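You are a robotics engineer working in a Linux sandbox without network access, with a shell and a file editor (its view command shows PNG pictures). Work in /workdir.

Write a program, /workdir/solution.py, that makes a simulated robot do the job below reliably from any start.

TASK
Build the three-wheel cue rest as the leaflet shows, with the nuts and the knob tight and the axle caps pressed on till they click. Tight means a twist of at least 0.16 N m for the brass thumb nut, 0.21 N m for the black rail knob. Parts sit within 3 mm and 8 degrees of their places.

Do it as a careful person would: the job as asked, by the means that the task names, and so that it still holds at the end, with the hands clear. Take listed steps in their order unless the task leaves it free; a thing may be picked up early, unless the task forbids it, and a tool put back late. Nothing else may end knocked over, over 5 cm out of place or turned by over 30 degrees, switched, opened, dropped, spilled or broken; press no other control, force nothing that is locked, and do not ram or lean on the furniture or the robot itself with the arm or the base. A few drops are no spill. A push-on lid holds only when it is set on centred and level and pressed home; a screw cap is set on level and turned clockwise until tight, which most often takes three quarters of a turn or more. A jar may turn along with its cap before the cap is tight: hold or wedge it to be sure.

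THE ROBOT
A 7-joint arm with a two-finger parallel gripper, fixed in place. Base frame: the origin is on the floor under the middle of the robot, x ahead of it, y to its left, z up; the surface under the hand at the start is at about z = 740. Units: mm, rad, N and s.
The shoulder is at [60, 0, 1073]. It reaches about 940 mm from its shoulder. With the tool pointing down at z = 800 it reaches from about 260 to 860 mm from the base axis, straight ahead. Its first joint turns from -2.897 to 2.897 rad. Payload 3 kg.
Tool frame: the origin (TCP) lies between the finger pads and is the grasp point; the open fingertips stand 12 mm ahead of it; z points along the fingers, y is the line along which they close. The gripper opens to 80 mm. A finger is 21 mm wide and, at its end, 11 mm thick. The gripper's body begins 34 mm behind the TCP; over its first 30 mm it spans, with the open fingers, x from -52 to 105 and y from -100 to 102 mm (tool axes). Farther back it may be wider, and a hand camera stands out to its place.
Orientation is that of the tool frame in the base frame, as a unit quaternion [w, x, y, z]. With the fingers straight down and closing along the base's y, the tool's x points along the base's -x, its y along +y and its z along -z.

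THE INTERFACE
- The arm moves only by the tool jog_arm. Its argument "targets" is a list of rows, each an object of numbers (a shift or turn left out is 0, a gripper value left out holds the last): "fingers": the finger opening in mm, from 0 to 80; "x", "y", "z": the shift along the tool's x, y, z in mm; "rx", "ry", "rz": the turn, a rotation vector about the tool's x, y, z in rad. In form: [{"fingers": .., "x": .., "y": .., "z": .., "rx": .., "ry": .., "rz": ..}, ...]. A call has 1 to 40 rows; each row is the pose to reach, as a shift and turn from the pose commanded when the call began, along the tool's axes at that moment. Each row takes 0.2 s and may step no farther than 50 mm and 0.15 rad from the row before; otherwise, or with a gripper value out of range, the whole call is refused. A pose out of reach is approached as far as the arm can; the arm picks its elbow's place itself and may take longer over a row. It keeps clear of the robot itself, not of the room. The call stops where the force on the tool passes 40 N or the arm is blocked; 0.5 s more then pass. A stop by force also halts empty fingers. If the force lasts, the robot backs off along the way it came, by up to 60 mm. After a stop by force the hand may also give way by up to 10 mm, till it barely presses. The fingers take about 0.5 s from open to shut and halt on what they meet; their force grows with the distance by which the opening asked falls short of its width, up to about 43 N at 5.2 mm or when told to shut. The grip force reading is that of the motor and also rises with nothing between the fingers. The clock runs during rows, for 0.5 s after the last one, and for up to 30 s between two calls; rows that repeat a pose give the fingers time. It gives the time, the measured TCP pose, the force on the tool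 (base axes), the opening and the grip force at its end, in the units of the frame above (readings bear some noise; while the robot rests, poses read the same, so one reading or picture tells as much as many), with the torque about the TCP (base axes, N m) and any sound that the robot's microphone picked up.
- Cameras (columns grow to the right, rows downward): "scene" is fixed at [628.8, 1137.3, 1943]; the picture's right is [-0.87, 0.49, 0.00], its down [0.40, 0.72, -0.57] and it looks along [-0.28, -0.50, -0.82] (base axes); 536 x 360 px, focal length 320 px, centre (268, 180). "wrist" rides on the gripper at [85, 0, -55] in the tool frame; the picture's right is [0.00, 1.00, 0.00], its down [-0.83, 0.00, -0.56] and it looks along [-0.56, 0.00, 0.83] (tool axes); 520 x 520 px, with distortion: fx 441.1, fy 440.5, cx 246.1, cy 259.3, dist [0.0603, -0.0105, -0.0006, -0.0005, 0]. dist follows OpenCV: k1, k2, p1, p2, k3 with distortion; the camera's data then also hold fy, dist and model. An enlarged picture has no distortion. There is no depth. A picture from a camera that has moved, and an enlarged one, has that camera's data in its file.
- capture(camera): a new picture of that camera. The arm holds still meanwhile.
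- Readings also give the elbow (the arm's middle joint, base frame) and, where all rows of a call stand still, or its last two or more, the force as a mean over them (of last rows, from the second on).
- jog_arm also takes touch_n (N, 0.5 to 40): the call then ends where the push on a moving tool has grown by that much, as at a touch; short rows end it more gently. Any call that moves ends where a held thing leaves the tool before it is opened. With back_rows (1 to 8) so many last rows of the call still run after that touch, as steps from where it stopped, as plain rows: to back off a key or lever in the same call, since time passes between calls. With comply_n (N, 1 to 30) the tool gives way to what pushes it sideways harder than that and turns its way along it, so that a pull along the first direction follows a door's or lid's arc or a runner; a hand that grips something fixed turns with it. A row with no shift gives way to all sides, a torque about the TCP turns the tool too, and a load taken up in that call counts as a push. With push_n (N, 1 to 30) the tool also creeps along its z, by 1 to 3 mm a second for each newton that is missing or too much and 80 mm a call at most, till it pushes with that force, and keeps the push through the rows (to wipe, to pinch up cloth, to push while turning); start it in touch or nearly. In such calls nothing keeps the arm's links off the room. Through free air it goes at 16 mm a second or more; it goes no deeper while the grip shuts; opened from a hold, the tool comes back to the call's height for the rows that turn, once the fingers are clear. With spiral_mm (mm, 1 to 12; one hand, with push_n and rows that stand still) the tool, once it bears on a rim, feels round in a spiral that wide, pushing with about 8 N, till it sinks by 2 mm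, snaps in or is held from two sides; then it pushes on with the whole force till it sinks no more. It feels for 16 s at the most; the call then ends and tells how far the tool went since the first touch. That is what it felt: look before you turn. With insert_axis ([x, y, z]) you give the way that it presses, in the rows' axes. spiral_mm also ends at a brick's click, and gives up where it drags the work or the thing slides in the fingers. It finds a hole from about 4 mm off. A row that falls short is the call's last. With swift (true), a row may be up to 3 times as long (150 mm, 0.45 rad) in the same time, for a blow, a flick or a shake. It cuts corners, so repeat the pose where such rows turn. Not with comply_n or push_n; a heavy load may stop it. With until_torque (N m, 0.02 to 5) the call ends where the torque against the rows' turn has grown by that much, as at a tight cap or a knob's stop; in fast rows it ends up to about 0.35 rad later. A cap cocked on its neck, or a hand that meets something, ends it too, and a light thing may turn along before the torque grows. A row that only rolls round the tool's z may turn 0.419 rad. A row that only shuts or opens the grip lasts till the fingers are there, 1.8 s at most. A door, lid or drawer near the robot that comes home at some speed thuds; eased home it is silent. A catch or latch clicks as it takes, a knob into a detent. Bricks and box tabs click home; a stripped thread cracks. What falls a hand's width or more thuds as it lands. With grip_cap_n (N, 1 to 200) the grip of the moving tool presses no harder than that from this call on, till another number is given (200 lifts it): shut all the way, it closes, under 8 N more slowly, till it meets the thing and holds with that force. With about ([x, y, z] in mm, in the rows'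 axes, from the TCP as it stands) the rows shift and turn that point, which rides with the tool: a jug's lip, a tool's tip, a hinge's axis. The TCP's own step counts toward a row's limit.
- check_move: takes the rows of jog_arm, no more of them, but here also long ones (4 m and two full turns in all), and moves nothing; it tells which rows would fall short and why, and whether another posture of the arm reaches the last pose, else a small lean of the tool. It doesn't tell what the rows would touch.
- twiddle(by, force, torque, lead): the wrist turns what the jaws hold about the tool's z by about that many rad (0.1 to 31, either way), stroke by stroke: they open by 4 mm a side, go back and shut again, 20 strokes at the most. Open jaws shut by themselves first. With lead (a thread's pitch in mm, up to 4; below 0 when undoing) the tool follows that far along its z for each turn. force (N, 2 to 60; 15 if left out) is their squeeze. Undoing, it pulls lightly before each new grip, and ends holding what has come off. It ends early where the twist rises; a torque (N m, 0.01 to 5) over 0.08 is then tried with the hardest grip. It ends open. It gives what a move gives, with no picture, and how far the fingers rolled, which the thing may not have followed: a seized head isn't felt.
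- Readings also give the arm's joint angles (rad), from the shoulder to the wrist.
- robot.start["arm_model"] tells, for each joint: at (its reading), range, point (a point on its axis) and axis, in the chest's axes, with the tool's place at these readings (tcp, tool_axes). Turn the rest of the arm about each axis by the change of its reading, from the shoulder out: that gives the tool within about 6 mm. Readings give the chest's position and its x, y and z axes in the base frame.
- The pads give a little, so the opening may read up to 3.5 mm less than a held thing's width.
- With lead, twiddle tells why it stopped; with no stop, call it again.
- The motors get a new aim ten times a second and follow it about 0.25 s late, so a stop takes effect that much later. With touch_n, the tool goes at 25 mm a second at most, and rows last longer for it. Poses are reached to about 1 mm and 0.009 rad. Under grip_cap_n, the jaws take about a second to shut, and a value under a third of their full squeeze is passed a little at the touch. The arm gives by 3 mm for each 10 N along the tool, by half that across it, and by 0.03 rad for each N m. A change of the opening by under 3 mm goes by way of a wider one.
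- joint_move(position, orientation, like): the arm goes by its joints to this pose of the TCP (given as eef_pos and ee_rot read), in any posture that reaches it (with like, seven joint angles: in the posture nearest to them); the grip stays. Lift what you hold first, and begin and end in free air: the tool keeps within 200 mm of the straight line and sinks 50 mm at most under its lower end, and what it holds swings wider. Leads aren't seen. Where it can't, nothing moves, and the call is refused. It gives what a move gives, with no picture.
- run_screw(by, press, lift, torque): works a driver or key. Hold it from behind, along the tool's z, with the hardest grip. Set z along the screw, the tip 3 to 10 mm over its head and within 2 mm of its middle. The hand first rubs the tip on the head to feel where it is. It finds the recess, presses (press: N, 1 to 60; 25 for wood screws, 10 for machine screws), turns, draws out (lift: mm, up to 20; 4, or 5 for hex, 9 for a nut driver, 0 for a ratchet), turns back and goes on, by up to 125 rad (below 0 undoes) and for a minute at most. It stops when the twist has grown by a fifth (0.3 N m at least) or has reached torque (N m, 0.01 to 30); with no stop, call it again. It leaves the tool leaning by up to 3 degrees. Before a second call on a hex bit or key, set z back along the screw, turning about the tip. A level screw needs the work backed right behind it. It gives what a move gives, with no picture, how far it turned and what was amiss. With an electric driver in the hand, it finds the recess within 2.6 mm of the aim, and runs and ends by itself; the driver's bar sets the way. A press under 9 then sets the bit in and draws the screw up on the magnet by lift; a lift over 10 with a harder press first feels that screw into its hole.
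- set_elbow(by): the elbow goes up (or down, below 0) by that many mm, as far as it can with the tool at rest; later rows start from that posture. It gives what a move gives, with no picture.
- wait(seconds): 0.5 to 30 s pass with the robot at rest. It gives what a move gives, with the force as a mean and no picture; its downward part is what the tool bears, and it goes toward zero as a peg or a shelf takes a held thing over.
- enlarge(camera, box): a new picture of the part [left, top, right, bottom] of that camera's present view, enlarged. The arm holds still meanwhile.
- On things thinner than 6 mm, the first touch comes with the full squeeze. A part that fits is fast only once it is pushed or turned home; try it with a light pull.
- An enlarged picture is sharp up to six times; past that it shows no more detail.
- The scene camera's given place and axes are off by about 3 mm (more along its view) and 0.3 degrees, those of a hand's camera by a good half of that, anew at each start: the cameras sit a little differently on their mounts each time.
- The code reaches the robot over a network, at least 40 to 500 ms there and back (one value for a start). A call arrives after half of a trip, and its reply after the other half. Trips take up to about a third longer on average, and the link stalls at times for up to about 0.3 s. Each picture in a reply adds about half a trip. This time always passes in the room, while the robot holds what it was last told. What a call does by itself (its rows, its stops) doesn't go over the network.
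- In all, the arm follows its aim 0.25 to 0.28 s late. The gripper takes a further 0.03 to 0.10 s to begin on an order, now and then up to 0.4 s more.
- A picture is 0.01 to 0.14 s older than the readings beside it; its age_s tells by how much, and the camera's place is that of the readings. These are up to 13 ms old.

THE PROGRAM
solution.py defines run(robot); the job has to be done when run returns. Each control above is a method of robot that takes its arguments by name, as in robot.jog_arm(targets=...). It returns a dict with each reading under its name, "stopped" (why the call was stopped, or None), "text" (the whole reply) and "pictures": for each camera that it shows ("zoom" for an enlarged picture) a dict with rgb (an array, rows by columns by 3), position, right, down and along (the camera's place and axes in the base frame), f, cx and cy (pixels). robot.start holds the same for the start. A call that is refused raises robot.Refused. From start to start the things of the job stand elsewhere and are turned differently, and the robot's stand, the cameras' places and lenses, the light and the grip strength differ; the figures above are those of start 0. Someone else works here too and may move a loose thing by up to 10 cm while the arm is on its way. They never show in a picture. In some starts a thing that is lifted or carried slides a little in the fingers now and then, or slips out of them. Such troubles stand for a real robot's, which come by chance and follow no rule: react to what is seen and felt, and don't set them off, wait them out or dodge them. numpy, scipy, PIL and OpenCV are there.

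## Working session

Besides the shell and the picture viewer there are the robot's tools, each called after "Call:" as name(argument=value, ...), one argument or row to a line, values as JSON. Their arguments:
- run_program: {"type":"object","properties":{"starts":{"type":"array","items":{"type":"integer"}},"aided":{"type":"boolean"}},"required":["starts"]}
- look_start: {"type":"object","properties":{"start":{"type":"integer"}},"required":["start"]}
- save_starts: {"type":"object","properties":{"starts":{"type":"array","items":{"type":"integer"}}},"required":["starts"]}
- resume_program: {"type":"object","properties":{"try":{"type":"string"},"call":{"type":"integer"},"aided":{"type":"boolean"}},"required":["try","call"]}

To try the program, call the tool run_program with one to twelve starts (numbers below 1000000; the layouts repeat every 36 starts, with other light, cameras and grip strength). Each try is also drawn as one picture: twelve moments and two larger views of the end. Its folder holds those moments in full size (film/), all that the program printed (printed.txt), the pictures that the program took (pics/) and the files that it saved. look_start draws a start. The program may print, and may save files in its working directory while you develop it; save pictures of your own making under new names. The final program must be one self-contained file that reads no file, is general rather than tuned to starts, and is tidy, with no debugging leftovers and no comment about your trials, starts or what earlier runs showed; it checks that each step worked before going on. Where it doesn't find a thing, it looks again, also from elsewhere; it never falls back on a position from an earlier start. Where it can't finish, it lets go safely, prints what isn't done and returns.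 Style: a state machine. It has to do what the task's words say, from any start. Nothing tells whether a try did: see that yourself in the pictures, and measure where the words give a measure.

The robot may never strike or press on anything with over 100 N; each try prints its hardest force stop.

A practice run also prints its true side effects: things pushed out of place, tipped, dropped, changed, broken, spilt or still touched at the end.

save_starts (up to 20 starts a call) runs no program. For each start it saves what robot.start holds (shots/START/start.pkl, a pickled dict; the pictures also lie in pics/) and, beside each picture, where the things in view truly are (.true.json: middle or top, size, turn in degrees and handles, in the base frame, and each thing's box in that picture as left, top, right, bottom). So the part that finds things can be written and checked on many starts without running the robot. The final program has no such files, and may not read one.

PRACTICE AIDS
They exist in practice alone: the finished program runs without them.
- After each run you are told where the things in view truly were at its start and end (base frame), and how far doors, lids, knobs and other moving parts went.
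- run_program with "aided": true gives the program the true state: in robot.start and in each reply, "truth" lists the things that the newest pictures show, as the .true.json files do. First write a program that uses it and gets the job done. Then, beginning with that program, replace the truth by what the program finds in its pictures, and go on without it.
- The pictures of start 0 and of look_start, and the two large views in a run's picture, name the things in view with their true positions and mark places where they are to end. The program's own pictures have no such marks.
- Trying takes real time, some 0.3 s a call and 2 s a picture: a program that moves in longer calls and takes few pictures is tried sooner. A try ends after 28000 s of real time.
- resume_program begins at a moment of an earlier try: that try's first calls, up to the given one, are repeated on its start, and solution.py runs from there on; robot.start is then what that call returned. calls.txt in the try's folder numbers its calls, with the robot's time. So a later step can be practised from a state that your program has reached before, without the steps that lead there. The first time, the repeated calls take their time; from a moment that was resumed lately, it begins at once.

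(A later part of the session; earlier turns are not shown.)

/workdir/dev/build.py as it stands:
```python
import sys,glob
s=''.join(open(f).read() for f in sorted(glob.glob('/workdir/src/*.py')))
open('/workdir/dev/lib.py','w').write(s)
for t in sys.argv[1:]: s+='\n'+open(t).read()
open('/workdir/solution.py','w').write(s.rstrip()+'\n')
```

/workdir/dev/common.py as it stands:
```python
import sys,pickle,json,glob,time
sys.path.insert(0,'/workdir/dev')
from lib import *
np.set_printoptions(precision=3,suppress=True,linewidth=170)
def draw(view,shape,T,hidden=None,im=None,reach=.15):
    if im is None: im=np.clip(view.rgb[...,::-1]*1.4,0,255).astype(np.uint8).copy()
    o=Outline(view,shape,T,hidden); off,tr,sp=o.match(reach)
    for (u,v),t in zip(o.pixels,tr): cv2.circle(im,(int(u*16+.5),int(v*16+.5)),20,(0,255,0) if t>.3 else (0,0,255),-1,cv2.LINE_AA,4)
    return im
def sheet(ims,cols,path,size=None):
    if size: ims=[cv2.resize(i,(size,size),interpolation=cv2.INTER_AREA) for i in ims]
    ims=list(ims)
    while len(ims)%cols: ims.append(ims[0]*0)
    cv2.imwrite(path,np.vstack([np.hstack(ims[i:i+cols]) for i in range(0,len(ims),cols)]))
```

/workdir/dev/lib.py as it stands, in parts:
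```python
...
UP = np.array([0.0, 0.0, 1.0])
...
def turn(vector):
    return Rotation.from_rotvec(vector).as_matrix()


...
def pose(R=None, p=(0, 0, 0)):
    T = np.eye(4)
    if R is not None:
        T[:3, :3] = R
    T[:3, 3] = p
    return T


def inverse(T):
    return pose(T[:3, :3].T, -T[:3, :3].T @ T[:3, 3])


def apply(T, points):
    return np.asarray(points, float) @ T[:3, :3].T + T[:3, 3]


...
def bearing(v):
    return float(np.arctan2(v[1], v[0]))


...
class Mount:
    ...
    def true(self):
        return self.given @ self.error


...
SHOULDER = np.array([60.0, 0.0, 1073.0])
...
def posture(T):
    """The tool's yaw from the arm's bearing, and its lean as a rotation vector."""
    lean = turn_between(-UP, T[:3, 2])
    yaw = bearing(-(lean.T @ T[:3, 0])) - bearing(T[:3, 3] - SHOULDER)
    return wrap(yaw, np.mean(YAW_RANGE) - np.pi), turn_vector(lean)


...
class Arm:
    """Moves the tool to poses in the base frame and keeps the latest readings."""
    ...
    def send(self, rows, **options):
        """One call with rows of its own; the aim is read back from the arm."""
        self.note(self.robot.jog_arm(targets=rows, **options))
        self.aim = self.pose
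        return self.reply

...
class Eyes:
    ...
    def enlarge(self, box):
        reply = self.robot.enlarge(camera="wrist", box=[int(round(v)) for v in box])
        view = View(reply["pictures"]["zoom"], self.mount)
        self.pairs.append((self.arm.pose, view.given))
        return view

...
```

```bash
cd /workdir && cat runs/010_start18/log.txt | cut -c1-330
```

```text
137 clock: 269.5
eef_pos: [430.9, 189.4, 791.0]
ee_rot: [0.003, -0.625, 0.78, -0.002]
wrist_force: [0.1, -1.4, 0.1]
moment: [0.04, -0.03, 0.03]
grip_width: 24.2
gripper_force: 26.1
joint angles: [0.59, 0.274, -0.093, 2.653, 0.115, 0.208, -0.963]
elbow: [201.5, 85.0, 1356.8]
joints allow a turn about the tool's z of: [3.84, -3.665]
chest position: [-0.1, -0.0, 1073.0]
chest axes: [[1.0, 0.0, 0.0], [0.0, 1.0, 0.0], [0.0, 0.0, 1.0]]
stopped in row 7: the torque grew by the amount asked; the commanded pose is now the measured one
148 0.782 [0.05, 0.04, 0.06, 0.03] 0.045 24.2 []
161 0.685 [0.08, 0.07, 0.0, 0.04] 0.048 24.2 []
170 0.583 [0.06, 0.01, 0.03, 0.02] 0.03 24.2 []
180 0.488 [0.15, 0.02, 0.09, -0.03] 0.058 24.2 []
191 0.386 [0.15, 0.1, 0.08, 0.06] 0.098 24.2 []
206 0.285 [0.14, 0.04, 0.12, 0.08] 0.095 24.6 []
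221 0.191 [0.22, 0.11, 0.09, 0.01] 0.108 25.0 []
234 0.088 [0.13, 0.11, 0.09, -0.02] 0.077 25.1 []
247 -0.017 [0.0, -0.05, 0.03, -0.02] -0.01 25.0 []
260 -0.116 [-0.05, -0.05, -0.08, -0.02] -0.05 24.6 []
271 -0.212 [0.15, 0.07, 0.1, 0.04] 0.09 24.6 []
284 -0.313 [0.18, 0.14, 0.03, 0.09] 0.11 24.7 []
297 -0.415 [0.08, 0.04, 0.01, 0.04] 0.042 25.2 []
309 -0.517 [0.0, 0.03, -0.01, -0.01] 0.002 25.2 []
318 -0.613 [0.04, -0.02, 0.01, 0.0] 0.008 24.5 []
329 -0.712 [0.14, 0.09, 0.0, 0.02] 0.062 24.4 []
330 clock: 358.1
eef_pos: [431.2, 189.1, 791.8]
ee_rot: [0.005, 0.12, 0.993, 0.001]
wrist_force: [0.6, -0.6, 1.5]
mean force: [0.55, -0.04, -0.05]
moment: [0.06, -0.06, 0.02]
grip_width: 24.4
gripper_force: 26.9
joint angles: [0.969, 0.305, -0.394, 2.634, 0.482, 0.243, 0.363]
elbow: [183.3, 119.0, 1350.2]
chest position: [-0.1, -0.0, 1073.0]
chest axes: [[1.0, 0.0, 0.0], [0.0, 1.0, 0.0], [0.0, 0.0, 1.0]]
344 again -0.813 [0.21, 0.13, 0.1, 0.14] 0.145 24.3 []
356 again -0.915 [0.16, 0.11, 0.15, 0.02] 0.11 24.9 []
368 again -1.015 [0.1, 0.09, 0.02, 0.05] 0.065 25.1 []
381 again -1.118 [0.1, 0.01, 0.0, -0.01] 0.025 24.9 []
394 again -1.221 [0.04, -0.06, -0.03, 0.0] -0.012 24.5 []
411 again -1.31 [0.14, 0.09, 0.06, 0.06] 0.088 24.5 []
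426 again -1.413 [0.16, 0.1, 0.12, 0.11] 0.122 24.9 []
440 again -1.515 [0.03, 0.04, 0.07, 0.0] 0.035 24.9 []
```

```bash
cd /workdir && cat > dev/e_screw3.py <<'E'
import time
LOG=open('log.txt','w')
np.set_printoptions(precision=2,suppress=True,linewidth=170)
t0=time.time()
def log(*a): print(round(time.time()-t0),*a,file=LOG,flush=True)
def odd(o): return [l[:40] for l in o['text'].split('\n') if 'heard' in l or 'stopped' in l]
def run(robot):
    a=Arm(robot)
    def truth():
        o=robot.enlarge(camera='wrist',box=[0,0,520,520])
        t=o['truth']
        if isinstance(t,dict): t=t.get('things',t)
        return [x for x in t if 'nut' in str(x) or 'arm' in str(x)]
    log(truth())
    def short(): return [(x.get('name','')[:8],x.get('turn',x.get('yaw',x.get('turn_deg')))) for x in truth()]
    for tq,step in ((.1,.05),(.14,.05),(.18,.05),(.22,.05),(.26,.05),(.26,.15),(.3,.15),(.34,.15),(.34,.4),(.4,.4)):
        a.send([{'fingers':33}])
        y=posture(a.pose)[0]
        if y<.2:
            n=5; a.send([{'rz':-.4*(k+1)} for k in range(n)])
        a.send([{'fingers':0}]); y0=posture(a.pose)[0]
        n=int(1.3/step)
        o=a.send([{'rz':step*(k+1)} for k in range(n)],until_torque=tq)
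        log(tq,step,'from',round(y0,3),'turned',round(y0-posture(a.pose)[0],3),o['moment'][2],o['grip_width'],odd(o),short())
E
python3 dev/build.py dev/e_screw3.py; python3 -c "
import json;d=json.load(open('/workdir/shots/18/pics/'+sorted(__import__('os').listdir('/workdir/shots/18/pics'))[2]));print(str(d)[:700])"; ls shots/18/pics
```

```text
{'time_s': 0.0, 'things': [{'name': 'blue slide arm', 'centre': [472.0, 430.0, 766.0], 'size': [80.0, 20.0, 35.0], 'yaw': 88.0, 'tilt': 0, 'foot_top_z': [749.0, 784.0], 'box': [162, 123, 172, 134]}, {'name': 'white nylon spacer', 'centre': [440.0, -212.0, 744.0], 'size': [14.0, 14.0, 8.0], 'yaw': -25.0, 'tilt': 0, 'foot_top_z': [740.0, 748.0]}, {'name': 'blue slide arm', 'centre': [447.0, 533.0, 766.0], 'size': [80.0, 20.0, 35.0], 'yaw': -14.0, 'tilt': 0, 'foot_top_z': [749.0, 784.0], 'box': [155, 138, 166, 147]}, {'name': 'white nylon spacer', 'centre': [492.0, -83.0, 753.0], 'size': [14.0, 14.0, 8.0], 'yaw': -99.0, 'tilt': 0, 'foot_top_z': [749.0, 757.0]}, {'name': 'orange rest wheel', 'ce
000_scene.json
000_scene.png
000_scene.true.json
000_wrist.json
000_wrist.png
000_wrist.true.json
```

Call:
resume_program(
  try="009_start18",
  call=157,
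  aided=true,
)

```text
start 18: the program ran to its end; ended at 319 s after 43 calls; force stops 0; side effects: cr nut1 is still touched; picture: runs/011_start18/film.png
truly, at the start (base frame, mm): blue slide arm middle [472.0, 430.0, 766.0], turned 88.0 degrees; white nylon spacer middle [440.0, -212.0, 744.0], turned -25.0 degrees; blue slide arm middle [447.0, 533.0, 766.0], turned -14.0 degrees; white nylon spacer middle [492.0, -83.0, 753.0], turned -99.0 degrees; orange rest wheel middle [666.0, 80.0, 754.0], turned -180.0 degrees; blue slide arm middle [704.0, 443.0, 763.0], turned 21.0 degrees; white nylon spacer middle [460.0, 64.0, 753.0], turned -112.0 degrees; orange rest wheel middle [567.0, -197.0, 745.0], turned -46.0 degrees; rail clamp bar middle [649.0, 355.0, 754.0], turned -47.0 degrees; brass thumb nut middle [507.0, -234.0, 748.0], turned 5.0 degrees; brass thumb nut middle [619.0, -91.0, 756.0], turned -95.0 degrees; black axle cap middle [689.0, -83.0, 745.0], turned 177.0 degrees; black axle cap middle [589.0, -155.0, 754.0], turned -123.0 degrees; black rail knob middle [668.0, -4.0, 758.0], turned 28.0 degrees; cue rest frame middle [526.0, 190.0, 773.0], turned -90.0 degrees; cue rest board middle [533.0, 190.0, 750.0], turned -90.0 degrees
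truly, at the end (base frame, mm): blue slide arm middle [453.0, 190.0, 778.0], turned 179.0 degrees; blue slide arm middle [447.0, 533.0, 766.0], turned -14.0 degrees; wide steel washer middle [431.0, 190.0, 772.0], turned -127.0 degrees; blue slide arm middle [705.0, 443.0, 763.0], turned 21.0 degrees; rail clamp bar middle [649.0, 355.0, 754.0], turned -47.0 degrees; brass thumb nut middle [431.0, 190.0, 780.0], turned -106.0 degrees; cue rest frame middle [525.0, 190.0, 773.0], turned -90.0 degrees; cue rest board middle [533.0, 190.0, 750.0], turned -90.0 degrees; cue rest leaflet middle [828.0, 140.0, 873.0], turned -86.0 degrees
```

```bash
cd /workdir && cat runs/011_start18/log.txt | cut -c1-330
```

```text
7 [{'name': 'blue slide arm', 'centre': [453.0, 189.0, 778.0], 'size': [80.0, 20.0, 35.0], 'yaw': 180.0, 'tilt': 0, 'foot_top_z': [761.0, 796.0]}, {'name': 'blue slide arm', 'centre': [447.0, 533.0, 766.0], 'size': [80.0, 20.0, 35.0], 'yaw': -14.0, 'tilt': 0, 'foot_top_z': [749.0, 784.0]}, {'name': 'blue slide arm', 'centre': [7
19 0.1 0.05 from 0.883 turned 0.219 -0.11 24.5 ['stopped in row 5: the torque grew by the'] [('blue sli', 180.0), ('blue sli', -14.0), ('blue sli', 21.0), ('brass th', -86.0)]
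28 0.14 0.05 from 0.666 turned 0.079 -0.08 24.6 ['stopped in row 3: the torque grew by the'] [('blue sli', 180.0), ('blue sli', -14.0), ('blue sli', 21.0), ('brass th', -90.0)]
39 0.18 0.05 from 0.589 turned 0.088 -0.09 24.3 ['stopped in row 3: the torque grew by the'] [('blue sli', 180.0), ('blue sli', -14.0), ('blue sli', 21.0), ('brass th', -94.0)]
51 0.22 0.05 from 0.504 turned 0.086 -0.11 24.5 ['stopped in row 3: the torque grew by the'] [('blue sli', 180.0), ('blue sli', -14.0), ('blue sli', 21.0), ('brass th', -98.0)]
63 0.26 0.05 from 0.419 turned 0.092 -0.05 24.3 ['stopped in row 3: the torque grew by the'] [('blue sli', 180.0), ('blue sli', -14.0), ('blue sli', 21.0), ('brass th', -102.0)]
75 0.26 0.15 from 0.329 turned 0.041 -0.07 24.6 ['stopped in row 2: the torque grew by the'] [('blue sli', 180.0), ('blue sli', -14.0), ('blue sli', 21.0), ('brass th', -104.0)]
89 0.3 0.15 from 0.288 turned 0.577 0.09 24.8 ['stopped in row 6: the torque grew by the'] [('blue sli', 179.0), ('blue sli', -14.0), ('blue sli', 21.0), ('brass th', -105.0)]
106 0.34 0.15 from 1.704 turned 1.194 0.1 24.6 [] [('blue sli', 179.0), ('blue sli', -14.0), ('blue sli', 21.0), ('brass th', -105.0)]
115 0.34 0.4 from 0.503 turned 1.197 -0.01 24.5 [] [('blue sli', 179.0), ('blue sli', -14.0), ('blue sli', 21.0), ('brass th', -105.0)]
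126 0.4 0.4 from 1.307 turned 1.197 0.17 25.0 [] [('blue sli', 179.0), ('blue sli', -14.0), ('blue sli', 21.0), ('brass th', -106.0)]
```

```bash
cd /workdir
ls runs/006_start0/pics runs/005_start18/pics runs/007_start18/pics| head -80; cat runs/006_start0/solution.py | tail -40
```

```text
runs/005_start18/pics:
000_scene.json
000_scene.png
000_wrist.json
000_wrist.png
006_zoom.json
006_zoom.png
012_zoom.json
012_zoom.png
018_zoom.json
018_zoom.png
024_zoom.json
024_zoom.png
030_zoom.json
030_zoom.png
036_zoom.json
036_zoom.png
042_zoom.json
042_zoom.png
048_zoom.json
048_zoom.png
054_zoom.json
054_zoom.png
060_zoom.json
060_zoom.png
066_zoom.json
066_zoom.png
072_zoom.json
072_zoom.png
078_zoom.json
078_zoom.png
084_zoom.json
084_zoom.png
090_zoom.json
090_zoom.png
096_zoom.json
096_zoom.png
102_zoom.json
102_zoom.png
108_zoom.json
108_zoom.png
114_zoom.json
114_zoom.png
120_zoom.json
120_zoom.png
126_zoom.json
126_zoom.png
132_zoom.json
132_zoom.png
136_zoom.json
136_zoom.png
138_zoom.json
138_zoom.png

runs/006_start0/pics:
000_scene.json
000_scene.png
000_wrist.json
000_wrist.png
050_zoom.json
050_zoom.png
051_zoom.json
051_zoom.png

runs/007_start18/pics:
000_scene.json
000_scene.png
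000_wrist.json
000_wrist.png
003_zoom.json
003_zoom.png
007_zoom.json
007_zoom.png
011_zoom.json
011_zoom.png
016_zoom.json
016_zoom.png
021_zoom.json
021_zoom.png
026_zoom.json
        n=int(max(1,np.ceil(np.linalg.norm(d)/45),np.ceil(np.linalg.norm(rv)/.14)))
        rows=[dict(zip(('x','y','z','rx','ry','rz'),map(float,np.r_[d,rv]*(i+1)/n))) for i in range(n)]
        o=s.r.jog_arm(targets=rows,**k); s.p=np.array(p,float); s.R=R
        return o
import pickle
CAM=np.array([85,0,-55.]); ALONG=np.array([-0.5618,0,0.8273])
def view(a,robot,target,dist,yaw,pitch,half,name):
    R=down(yaw,pitch)
    cam=np.array(target)-R@ALONG*dist
    p=cam-R@CAM
    hi=max(a.p[2],p[2],900)
    a.go([a.p[0],a.p[1],hi],a.R); a.go([p[0],p[1],hi],R); 
    o=a.go(p,R)
    robot.wait(seconds=0.5)
    h=half*441/dist
    o=robot.enlarge(camera='wrist',box=[int(246-h),int(259-h),int(246+h),int(259+h)])
    pickle.dump(o['pictures']['zoom'],open(name+'.pkl','wb'))
def run(robot):
    np.set_printoptions(precision=3,suppress=True,linewidth=150)
    import time
    o=robot.start
    def st(o,t): print(t,o['clock'],o['eef_pos'],o['ee_rot'],o['wrist_force'],o['joint angles'],o['stopped'],time.time()%1000)
    st(o,'start')
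    for i in range(3): st(robot.jog_arm(targets=[{'x':0}]),'zero')
    for i in range(6): st(robot.jog_arm(targets=[{'x':0.3}]),'x.3')
    for i in range(6): st(robot.jog_arm(targets=[{'y':-0.3}]),'y-.3')
    for i in range(4): st(robot.jog_arm(targets=[{'z':0.3}]),'z.3')
    for i in range(4):
        sg=(-1)**i
        st(robot.jog_arm(targets=[{'x':-sg*40*k,'z':sg*20*k} for k in (1,2,3)]),'big')
        st(robot.wait(seconds=0.5),'wait')
        st(robot.wait(seconds=1),'wait')
    for i in range(4):
        sg=(-1)**i
        st(robot.jog_arm(targets=[{'rz':sg*.4*k} for k in (1,2,3)]),'roll')
        st(robot.wait(seconds=0.5),'wait')
    print(robot.check_move(targets=[{'x':-300,'z':200},{'x':-500,'z':250}]))
    st(robot.wait(seconds=20),'wait')
    o=robot.enlarge(camera='wrist',box=[0,0,520,520]); print(o.keys(),{k:(v if k!='rgb' else v.shape) for k,v in o['pictures']['zoom'].items()},time.time()%1000)
    o=robot.enlarge(camera='wrist',box=[100,100,140,120]); print(o['text'],{k:(v if k!='rgb' else v.shape) for k,v in o['pictures']['zoom'].items()},time.time()%1000)
```

```bash
cd /workdir && python3 - <<'E'
import cv2,numpy as np
ims=[cv2.imread(f'shots/{i}/pics/000_scene.png') for i in range(12)]
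ims=[cv2.resize(i,(536,360)) for i in ims]
cv2.imwrite('tmp/scenes.jpg',np.vstack([np.hstack(ims[i:i+3]) for i in range(0,12,3)]))
E
```

```text
(no output)
```

View /workdir/tmp/scenes.jpg

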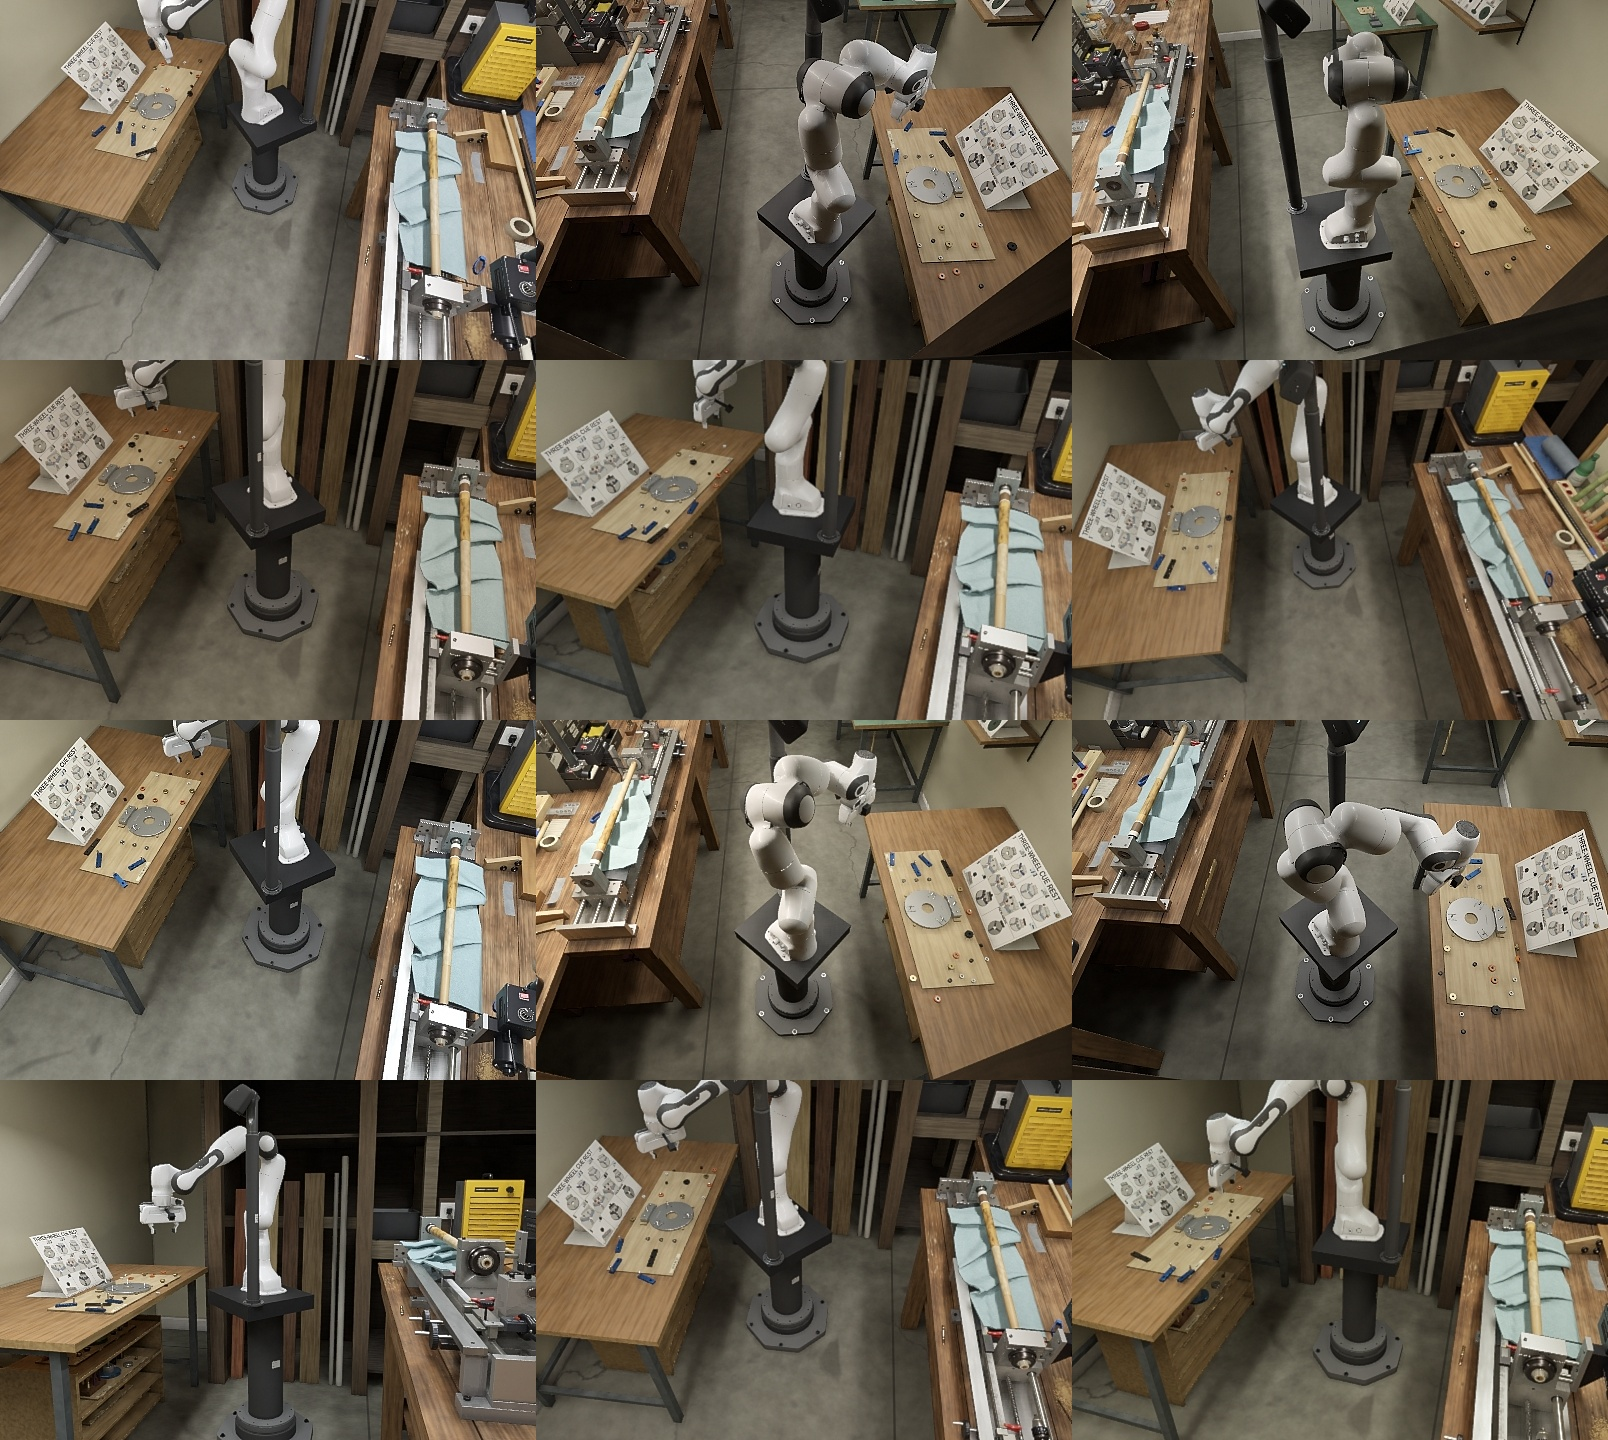

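```bash
cd /workdir && python3 - <<'E'
import sys; sys.path.insert(0,'dev')
from common import *
allp=[]
for s in range(20):
    st=pickle.load(open(f'shots/{s}/start.pkl','rb'))
    th={}
    for c in ('scene','wrist'):
        for t in json.load(open(f'shots/{s}/pics/000_{c}.true.json'))['things']: th[(t['name'],tuple(t['centre']))]=t
    th=list(th.values())
    b=[t for t in th if 'board' in t['name']][0]; 
    B=pose(turn(UP*np.radians(b['yaw']+90)),b['centre']); Bi=inverse(B)
    l=[t for t in th if 'leaflet' in t['name']]
    P=np.array([apply(Bi,t['centre']) for t in th if not any(k in t['name'] for k in('board','leaflet','frame'))])
    allp.append(P)
    print(s,'tcp',np.round(st['eef_pos']),'board',b['centre'][:2],b['yaw'],'r',round(np.hypot(b['centre'][0]-60,b['centre'][1])),'brg',round(np.degrees(bearing(np.array(b['centre'])-SHOULDER))),'robot in board',np.round(apply(Bi,SHOULDER)[:2]),'leaf',[(np.round(apply(Bi,x['centre'])),round(x['yaw']-b['yaw']),x['size']) for x in l],len(P),P[:,:2].min(0).round(),P[:,:2].max(0).round())
print(set(t['name'] for t in th))
E
```

```text
0 tcp [ 387. -254. 1055.] board [511.0, -313.0] -135.0 r 549 brg -35 robot in board [-540.  -98.] leaf [] 12 [-151. -156.] [189. 305.]Traceback (most recent call last):
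  File "<stdin>", line 10, in <module>
IndexError: list index out of range
```

```bash
cd /workdir && python3 - <<'E'
import cv2,numpy as np
ims=[cv2.imread(f'shots/{i}/pics/000_wrist.png') for i in range(20)]
ims=[cv2.resize(i,(312,312),interpolation=cv2.INTER_AREA) for i in ims]
cv2.imwrite('tmp/wrists.jpg',np.vstack([np.hstack(ims[i:i+5]) for i in range(0,20,5)]))
E
```

```text
(no output)
```

View /workdir/tmp/wrists.jpg

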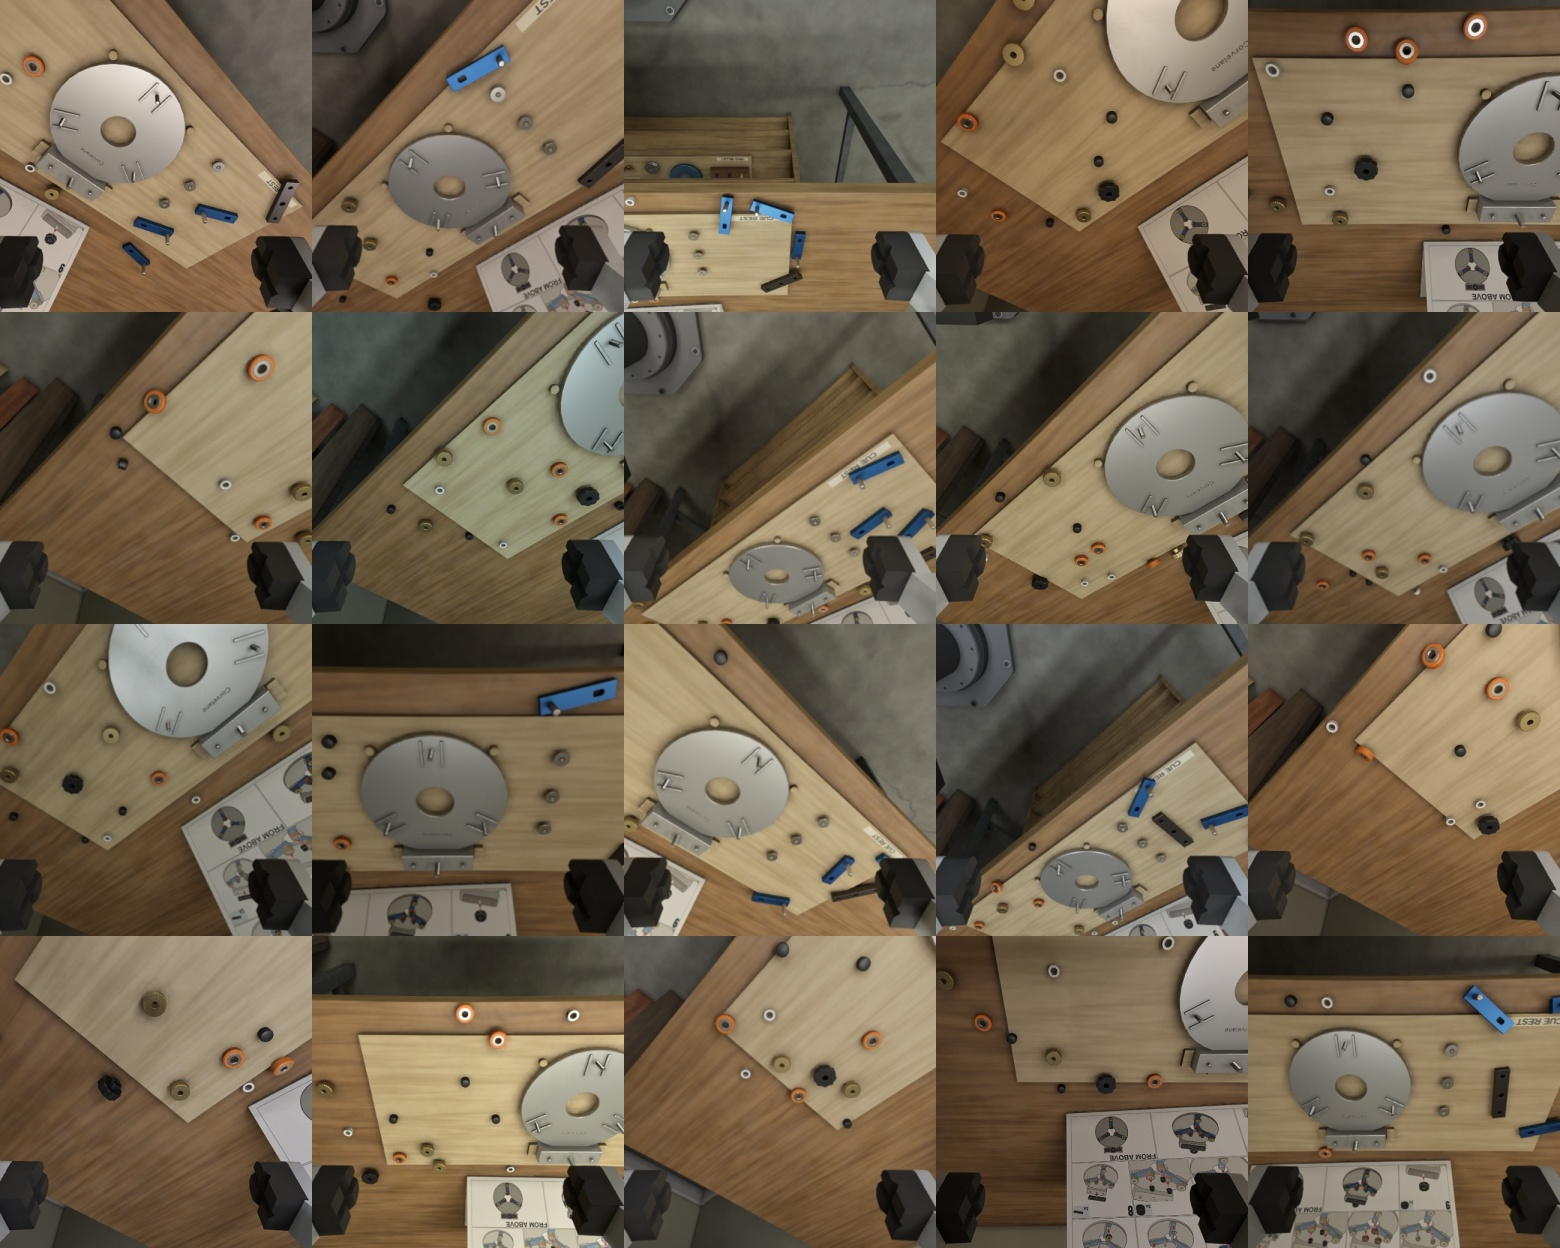

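```bash
cd /workdir && python3 - <<'E'
import sys; sys.path.insert(0,'dev')
from common import *
for s in range(20):
    st=pickle.load(open(f'shots/{s}/start.pkl','rb'))
    th={}
    for c in ('scene','wrist'):
        for t in json.load(open(f'shots/{s}/pics/000_{c}.true.json'))['things']: th[(t['name'],tuple(t['centre']))]=t
    th=list(th.values())
    f=[t for t in th if 'frame' in t['name']]
    b=[t for t in th if 'board' in t['name']]
    if not b: print(s,'no board',[t['name'] for t in th if 'cue' in t['name']]); 
    if not f: continue
    f=f[0]
    B=pose(turn(UP*np.radians(f['yaw']+90)),f['centre']); B=B@pose(None,[-14.5,0,0]); Bi=inverse(B)
    l=[t for t in th if 'leaflet' in t['name']]
    P=np.array([apply(Bi,t['centre']) for t in th if not any(k in t['name'] for k in('board','leaflet','frame'))])
    print(s,'tcp',np.round(st['eef_pos']),'F',B[:2,3].round(),f['yaw'],'r',round(np.hypot(B[0,3]-60,B[1,3])),'brg',round(np.degrees(bearing(B[:3,3]-SHOULDER))),'rob',np.round(apply(Bi,SHOULDER)[:2]),'bd',[(np.round(apply(Bi,x['centre'])[:2]),x['yaw']-f['yaw']) for x in b],'leaf',[(np.round(apply(Bi,x['centre'])[:2]),round(x['yaw']-f['yaw'])) for x in l],len(P),P[:,:2].min(0).round(),P[:,:2].max(0).round())
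    if l: L=l[0]
print(L,b)
E
```

```text
0 tcp [ 387. -254. 1055.] F [ 496. -298.] -135.0 r 528 brg -34 rob [-519.  -98.] bd [(array([22.,  0.]), 0.0)] leaf [] 12 [-129. -156.] [210. 305.]
1 no board []
2 no board []
3 no board []
4 no board []
5 tcp [425. 233. 992.] F [333. 531.] -45.0 r 597 brg 63 rob [-568. -182.] bd [(array([23.,  0.]), 0.0)] leaf [] 14 [-141. -380.] [218. 371.]
6 no board []
7 no board []
8 no board ['cue rest frame']
8 tcp [ 210.  331. 1013.] F [333. 461.] -45.0 r 535 brg 59 rob [-519. -133.] bd [] leaf [] 15 [-135. -384.] [169. 295.]
9 no board []
10 no board []
11 tcp [513. 224. 994.] F [662. 190.] -90.0 r 631 brg 18 rob [-602. -190.] bd [(array([22.,  0.]), 0.0)] leaf [] 14 [-140. -334.] [158. 359.]
12 tcp [ 447. -188. 1027.] F [ 602. -263.] -135.0 r 602 brg -26 rob [-569. -197.] bd [(array([22., -0.]), 0.0)] leaf [] 10 [-139. -303.] [159. 366.]
13 no board []
14 tcp [ 454.  295. 1029.] F [369. 567.] -45.0 r 645 brg 61 rob [-619. -182.] bd [(array([22.,  0.]), 0.0)] leaf [] 14 [-152. -357.] [137. 368.]
15 tcp [448. 270. 990.] F [263. 461.] -45.0 r 503 brg 66 rob [-469. -182.] bd [(array([22.,  0.]), 0.0)] leaf [(array([320., -74.]), -6)] 12 [-106. -429.] [183. 326.]
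16 no board []
17 no board ['cue rest frame']
17 tcp [ 452.  281. 1050.] F [333. 531.] -45.0 r 597 brg 63 rob [-568. -182.] bd [] leaf [] 15 [-116. -380.] [157. 342.]
18 tcp [ 510.  -42. 1092.] F [512. 190.] -90.0 r 490 brg 23 rob [-452. -190.] bd [(array([22.,  0.]), 0.0)] leaf [] 14 [ -72. -424.] [192. 343.]
19 tcp [ 404.  268. 1072.] F [562. 190.] -90.0 r 536 brg 21 rob [-502. -190.] bd [(array([22.,  0.]), 0.0)] leaf [] 10 [-138.  -73.] [158. 346.]
{'name': 'cue rest leaflet', 'centre': [541.0, 635.0, 873.0], 'size': [420.0, 193.0, 265.0], 'yaw': -51.0, 'tilt': 0, 'foot_top_z': [740.0, 1005.0], 'box': [413, 225, 524, 413]} [{'name': 'cue rest board', 'centre': [583.0, 190.0, 750.0], 'size': [700.0, 280.0, 20.0], 'yaw': -90.0, 'tilt': 0, 'foot_top_z': [740.0, 760.0], 'box': [-32, 125, 524, 360]}]
```

```bash
cd /workdir && df -h . | tail -1; du -sh runs; ls runs/008_start18/pics | wc -l; grep -c enlarge runs/008_start18/calls.txt; cat runs/008_start18/pics/$(ls runs/008_start18/pics | sed -n 7p); grep -n -i "settle\|down\|inhand" runs/008_start18/log.txt | cut -c1-220 | head -70; python3 -c "import numpy;print(numpy.__version__)"
```

```text
/dev/vda        252G  1.6G   80G   2% /
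210M	runs
246
121
{"position": [510.6, 5.1, 1037.9], "right": [-0.9975, 0.0713, 0.0032], "down": [0.0608, 0.8265, 0.5595], "along": [0.0373, 0.5583, -0.8288], "f": 640.6, "cx": 260.5, "cy": 258.1, "age_s": 0.085}3:   settle [ 1.19  0.11 -1.23] tcp [ 1.01 -0.59 -0.62]
4:   settle [-0.54 -0.91 -0.1 ] tcp [-0.79 -1.39  0.48]
5:   settle [-0.14  0.39 -0.2 ] tcp [-0.49  0.01  0.18]
8:  inhand [12.42  0.    9.15] -> [12.45 -0.03  8.71] [ -0.37  -0.1  -57.3 ] [0.57]
9:   settle [ 0.74 -0.36  0.08] tcp [ 0.74 -1.08  0.37]
10:   settle [ 0.04 -0.56  0.18] tcp [-0.16 -0.98  0.47]
11:   settle [-0.26  0.54 -0.73] tcp [-0.66  0.22 -0.53]
12:   settle [-0.36  0.42  0.77] tcp [-0.56  0.02  0.67]
13:   settle [ 0.14 -0.35 -0.32] tcp [-0.36 -0.78 -0.23]
14:   settle [ 0.44  0.83 -0.42] tcp [ 0.34  0.52 -0.13]
15:  down: above seat [ 0.56  0.07 -0.17] wrist_force: [-0.1, -0.2, 0.0] | moment: [0.0, -0.07, -0.05] | grip_width: 18.8 | gripper_force: 25.5 | stopped in row 15: the force on the tool changed by as much as was asked; 
19:   settle [ 0.16  1.05 -0.72] tcp [-0.69  0.21 -0.47]
20:   settle [ 0.16  1.05 -0.71] tcp [-0.59  0.21 -0.47]
21:   settle [-0.76 -0.75  0.96] tcp [-0.89 -1.19  1.23]
22:   settle [ 0.25 -0.16 -0.04] tcp [ 0.01 -0.69  0.23]
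25:  inhand [-0.09  0.    9.54] -> [-0.61  0.01  9.04] [ -0.09  -2.83 -57.23] [0.7]
26:   settle [0.38 0.79 0.68] tcp [-0.1   0.33  0.89]
27:   settle [ 0.47  0.5  -0.24] tcp [-0.1   0.33 -0.51]
28:   settle [-0.16 -0.69 -0.38] tcp [-0.6  -1.27  0.09]
29:   settle [-0.83  0.19 -0.34] tcp [-0.9  -0.17 -0.21]
30:   settle [-0.83  0.19 -0.34] tcp [-0.9  -0.27 -0.21]
31:   settle [ 0.56 -0.53 -0.46] tcp [ 0.4  -0.67 -0.21]
32:  down: above seat [0.5  0.61 2.71] wrist_force: [3.8, -0.9, 0.4] | moment: [-0.01, -0.02, 0.0] | grip_width: 18.8 | gripper_force: 25.8
34:   settle [-0.87  0.49  1.06] tcp [-0.93  0.3   1.14]
35:   settle [ 0.34  0.18 -0.73] tcp [ 0.07 -0.4  -0.86]
38:  inhand [-0.35  0.   10.73] -> [-1.41 -0.   10.93] [  0.21   0.13 -57.3 ] [0.5]
39:   settle [ 1.38  1.12 -0.71] tcp [ 1.24  0.77 -0.62]
40:   settle [ 0.18  0.39 -0.  ] tcp [-0.06 -0.33  0.08]
41:   settle [-0.51 -0.99  0.21] tcp [-0.46 -1.43  0.38]
42:   settle [-0.82 -0.2   0.2 ] tcp [-0.96 -0.43  0.08]
43:   settle [0.47 0.84 0.58] tcp [0.44 0.17 0.78]
44:   settle [ 0.06 -0.48 -0.13] tcp [-0.16 -1.03 -0.12]
45:  down: above seat [0.79 0.16 5.42] wrist_force: [-0.7, -1.7, -0.9] | moment: [0.04, 0.05, 0.05] | grip_width: 24.5 | gripper_force: 25.7 | stopped in row 6: the force on the tool changed by as much as was asked; the 
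54:   settle [0.43 0.86 0.99] tcp [0.14 0.56 1.43]
55:   settle [-0.44  0.59  0.22] tcp [-0.66  0.06  0.23]
56:   settle [-0.05 -0.45 -0.77] tcp [-0.26 -0.74 -0.67]
59:  inhand [-0.06  0.   10.77] -> [-1.65  0.01 10.79] [ -0.21  -0.03 -57.3 ] [0.44]
60:   settle [ 0.77  1.24 -1.2 ] tcp [ 0.39  0.74 -1.08]
61:   settle [ 0.08  0.05 -0.28] tcp [-0.21 -0.56 -0.08]
62:  down: above seat [0.61 0.73 0.08] wrist_force: [0.4, -0.4, 1.4] | moment: [0.04, -0.03, 0.02] | grip_width: 13.7 | gripper_force: 25.8 | stopped in row 16: the force on the tool changed by as much as was asked; the 
64:   settle [-0.64  1.63 -1.06] tcp [-1.07  1.03 -0.89]
65:   settle [ 0.1  -0.37 -0.59] tcp [-0.27 -0.77 -0.59]
68:  inhand [-0.25  0.    9.59] -> [-0.42  0.    9.33] [  0.04   0.03 -57.3 ] [0.61]
69:   settle [-1.6   2.85  0.86] tcp [-1.89  2.04  1.06]
70:   settle [ 0.09 -1.05 -0.16] tcp [-0.19 -1.46  0.06]
71:   settle [ 0.09 -1.05 -0.16] tcp [-0.19 -1.46  0.06]
72:   settle [ 0.8   0.15 -0.06] tcp [ 0.31 -0.06  0.26]
73:   settle [-0.28 -0.03 -0.03] tcp [-0.69 -0.46  0.26]
74:  down: above seat [-0.01  0.47  5.84] wrist_force: [0.8, -0.6, -0.4] | moment: [-0.02, -0.04, -0.04] | grip_width: 24.5 | gripper_force: 25.5 | stopped in row 9: the force on the tool changed by as much as was asked;
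76:   settle [-0.93  1.43 -1.62] tcp [-1.07  1.13 -1.36]
77:   settle [ 0.37 -0.88  0.58] tcp [-0.07 -1.27  0.64]
78:   settle [ 0.29 -0.67 -0.39] tcp [ 0.13 -1.37 -0.26]
79:   settle [-0.23  0.23 -0.41] tcp [-0.57 -0.47 -0.16]
82:  inhand [ 0.28  0.   10.91] -> [ 0.53  0.03 10.05] [ -0.6   -0.44 -57.3 ] [0.59]
83:   settle [ 1.11  0.02 -3.14] tcp [ 0.86 -0.08 -2.92]
84:   settle [-0.41  0.72  0.32] tcp [-0.74  0.22  0.48]
85:   settle [ 0.29 -0.09  0.43] tcp [-0.14 -0.58  0.48]
86:  down: above seat [0.92 0.64 6.12] wrist_force: [0.0, -0.9, 1.7] | moment: [-0.02, -0.01, -0.01] | grip_width: 14.0 | gripper_force: 25.6 | stopped in row 3: the force on the tool changed by as much as was asked; the
94:   settle [ 3.63 -1.88 -1.73] tcp [ 3.43 -2.06 -1.75]
95:   settle [-1.05  0.34  1.07] tcp [-1.27 -0.06  1.35]
96:   settle [0.14 0.66 0.24] tcp [-0.17  0.04  0.45]
97:   settle [-0.9   0.33  0.13] tcp [-1.27 -0.06  0.55]
98:   settle [-0.9   0.33  0.12] tcp [-1.27 -0.06  0.55]
99:   settle [ 0.55 -0.45  0.26] tcp [ 0.23 -0.86  0.55]
102:  inhand [-0.71  0.    8.74] -> [-0.1   0.05  8.47] [  0.03  -0.86 -57.29] [0.61]
103:   settle [ 0.3   0.35 -0.72] tcp [ 0.39 -0.05 -0.54]
104:   settle [ 0.23  0.37 -0.3 ] tcp [ 0.29 -0.25 -0.14]
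105:   settle [ 0.23  0.37 -0.3 ] tcp [ 0.29 -0.25 -0.14]
106:   settle [-0.38  0.06 -0.01] tcp [-0.61 -0.45  0.26]
107:   settle [-0.38  0.07  0.  ] tcp [-0.61 -0.45  0.26]
2.3.5
```

```bash
cd /workdir && ls runs/008_start18/*.jpg | tr '\n' ' ' | sed 's#runs/008_start18/##g'; python3 - <<'E'
import cv2,glob,sys
sys.path.insert(0,'dev')
from common import *
f=sorted(glob.glob('runs/008_start18/pics/*zoom.png'))
sheet([cv2.imread(x) for x in f[:4]],2,'tmp/a.jpg')
E
```

```text
d001_arm.jpg d002_arm_hand.jpg d003_arm_hover.jpg d004_arm_down.jpg d005_arm.jpg d006_washer.jpg d007_washer_hand.jpg d008_washer_hover.jpg d009_washer_down.jpg d010_nut.jpg d011_nut_hand.jpg d012_nut_hover.jpg d013_nut_down.jpg d014_twid.jpg d015_twid.jpg d016_twid.jpg d017_twid.jpg d018_nut.jpg d019_arm.jpg d020_spacer.jpg d021_spacer_hand.jpg d022_spacer_hover.jpg d023_spacer_down.jpg d024_wheel.jpg d025_wheel_hand.jpg d026_wheel_hover.jpg d027_wheel_down.jpg d028_cap.jpg d029_cap_hand.jpg d030_cap_hover.jpg d031_cap_down.jpg d032_cap.jpg d033_bar.jpg d034_bar_hand.jpg d035_bar_hover.jpg d036_bar_down.jpg d037_knob.jpg d038_knob_hand.jpg d039_knob_hover.jpg d040_knob_down.jpg d041_twid.jpg d042_twid.jpg d043_twid.jpg d044_knob.jpg d045_end.jpg 
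```

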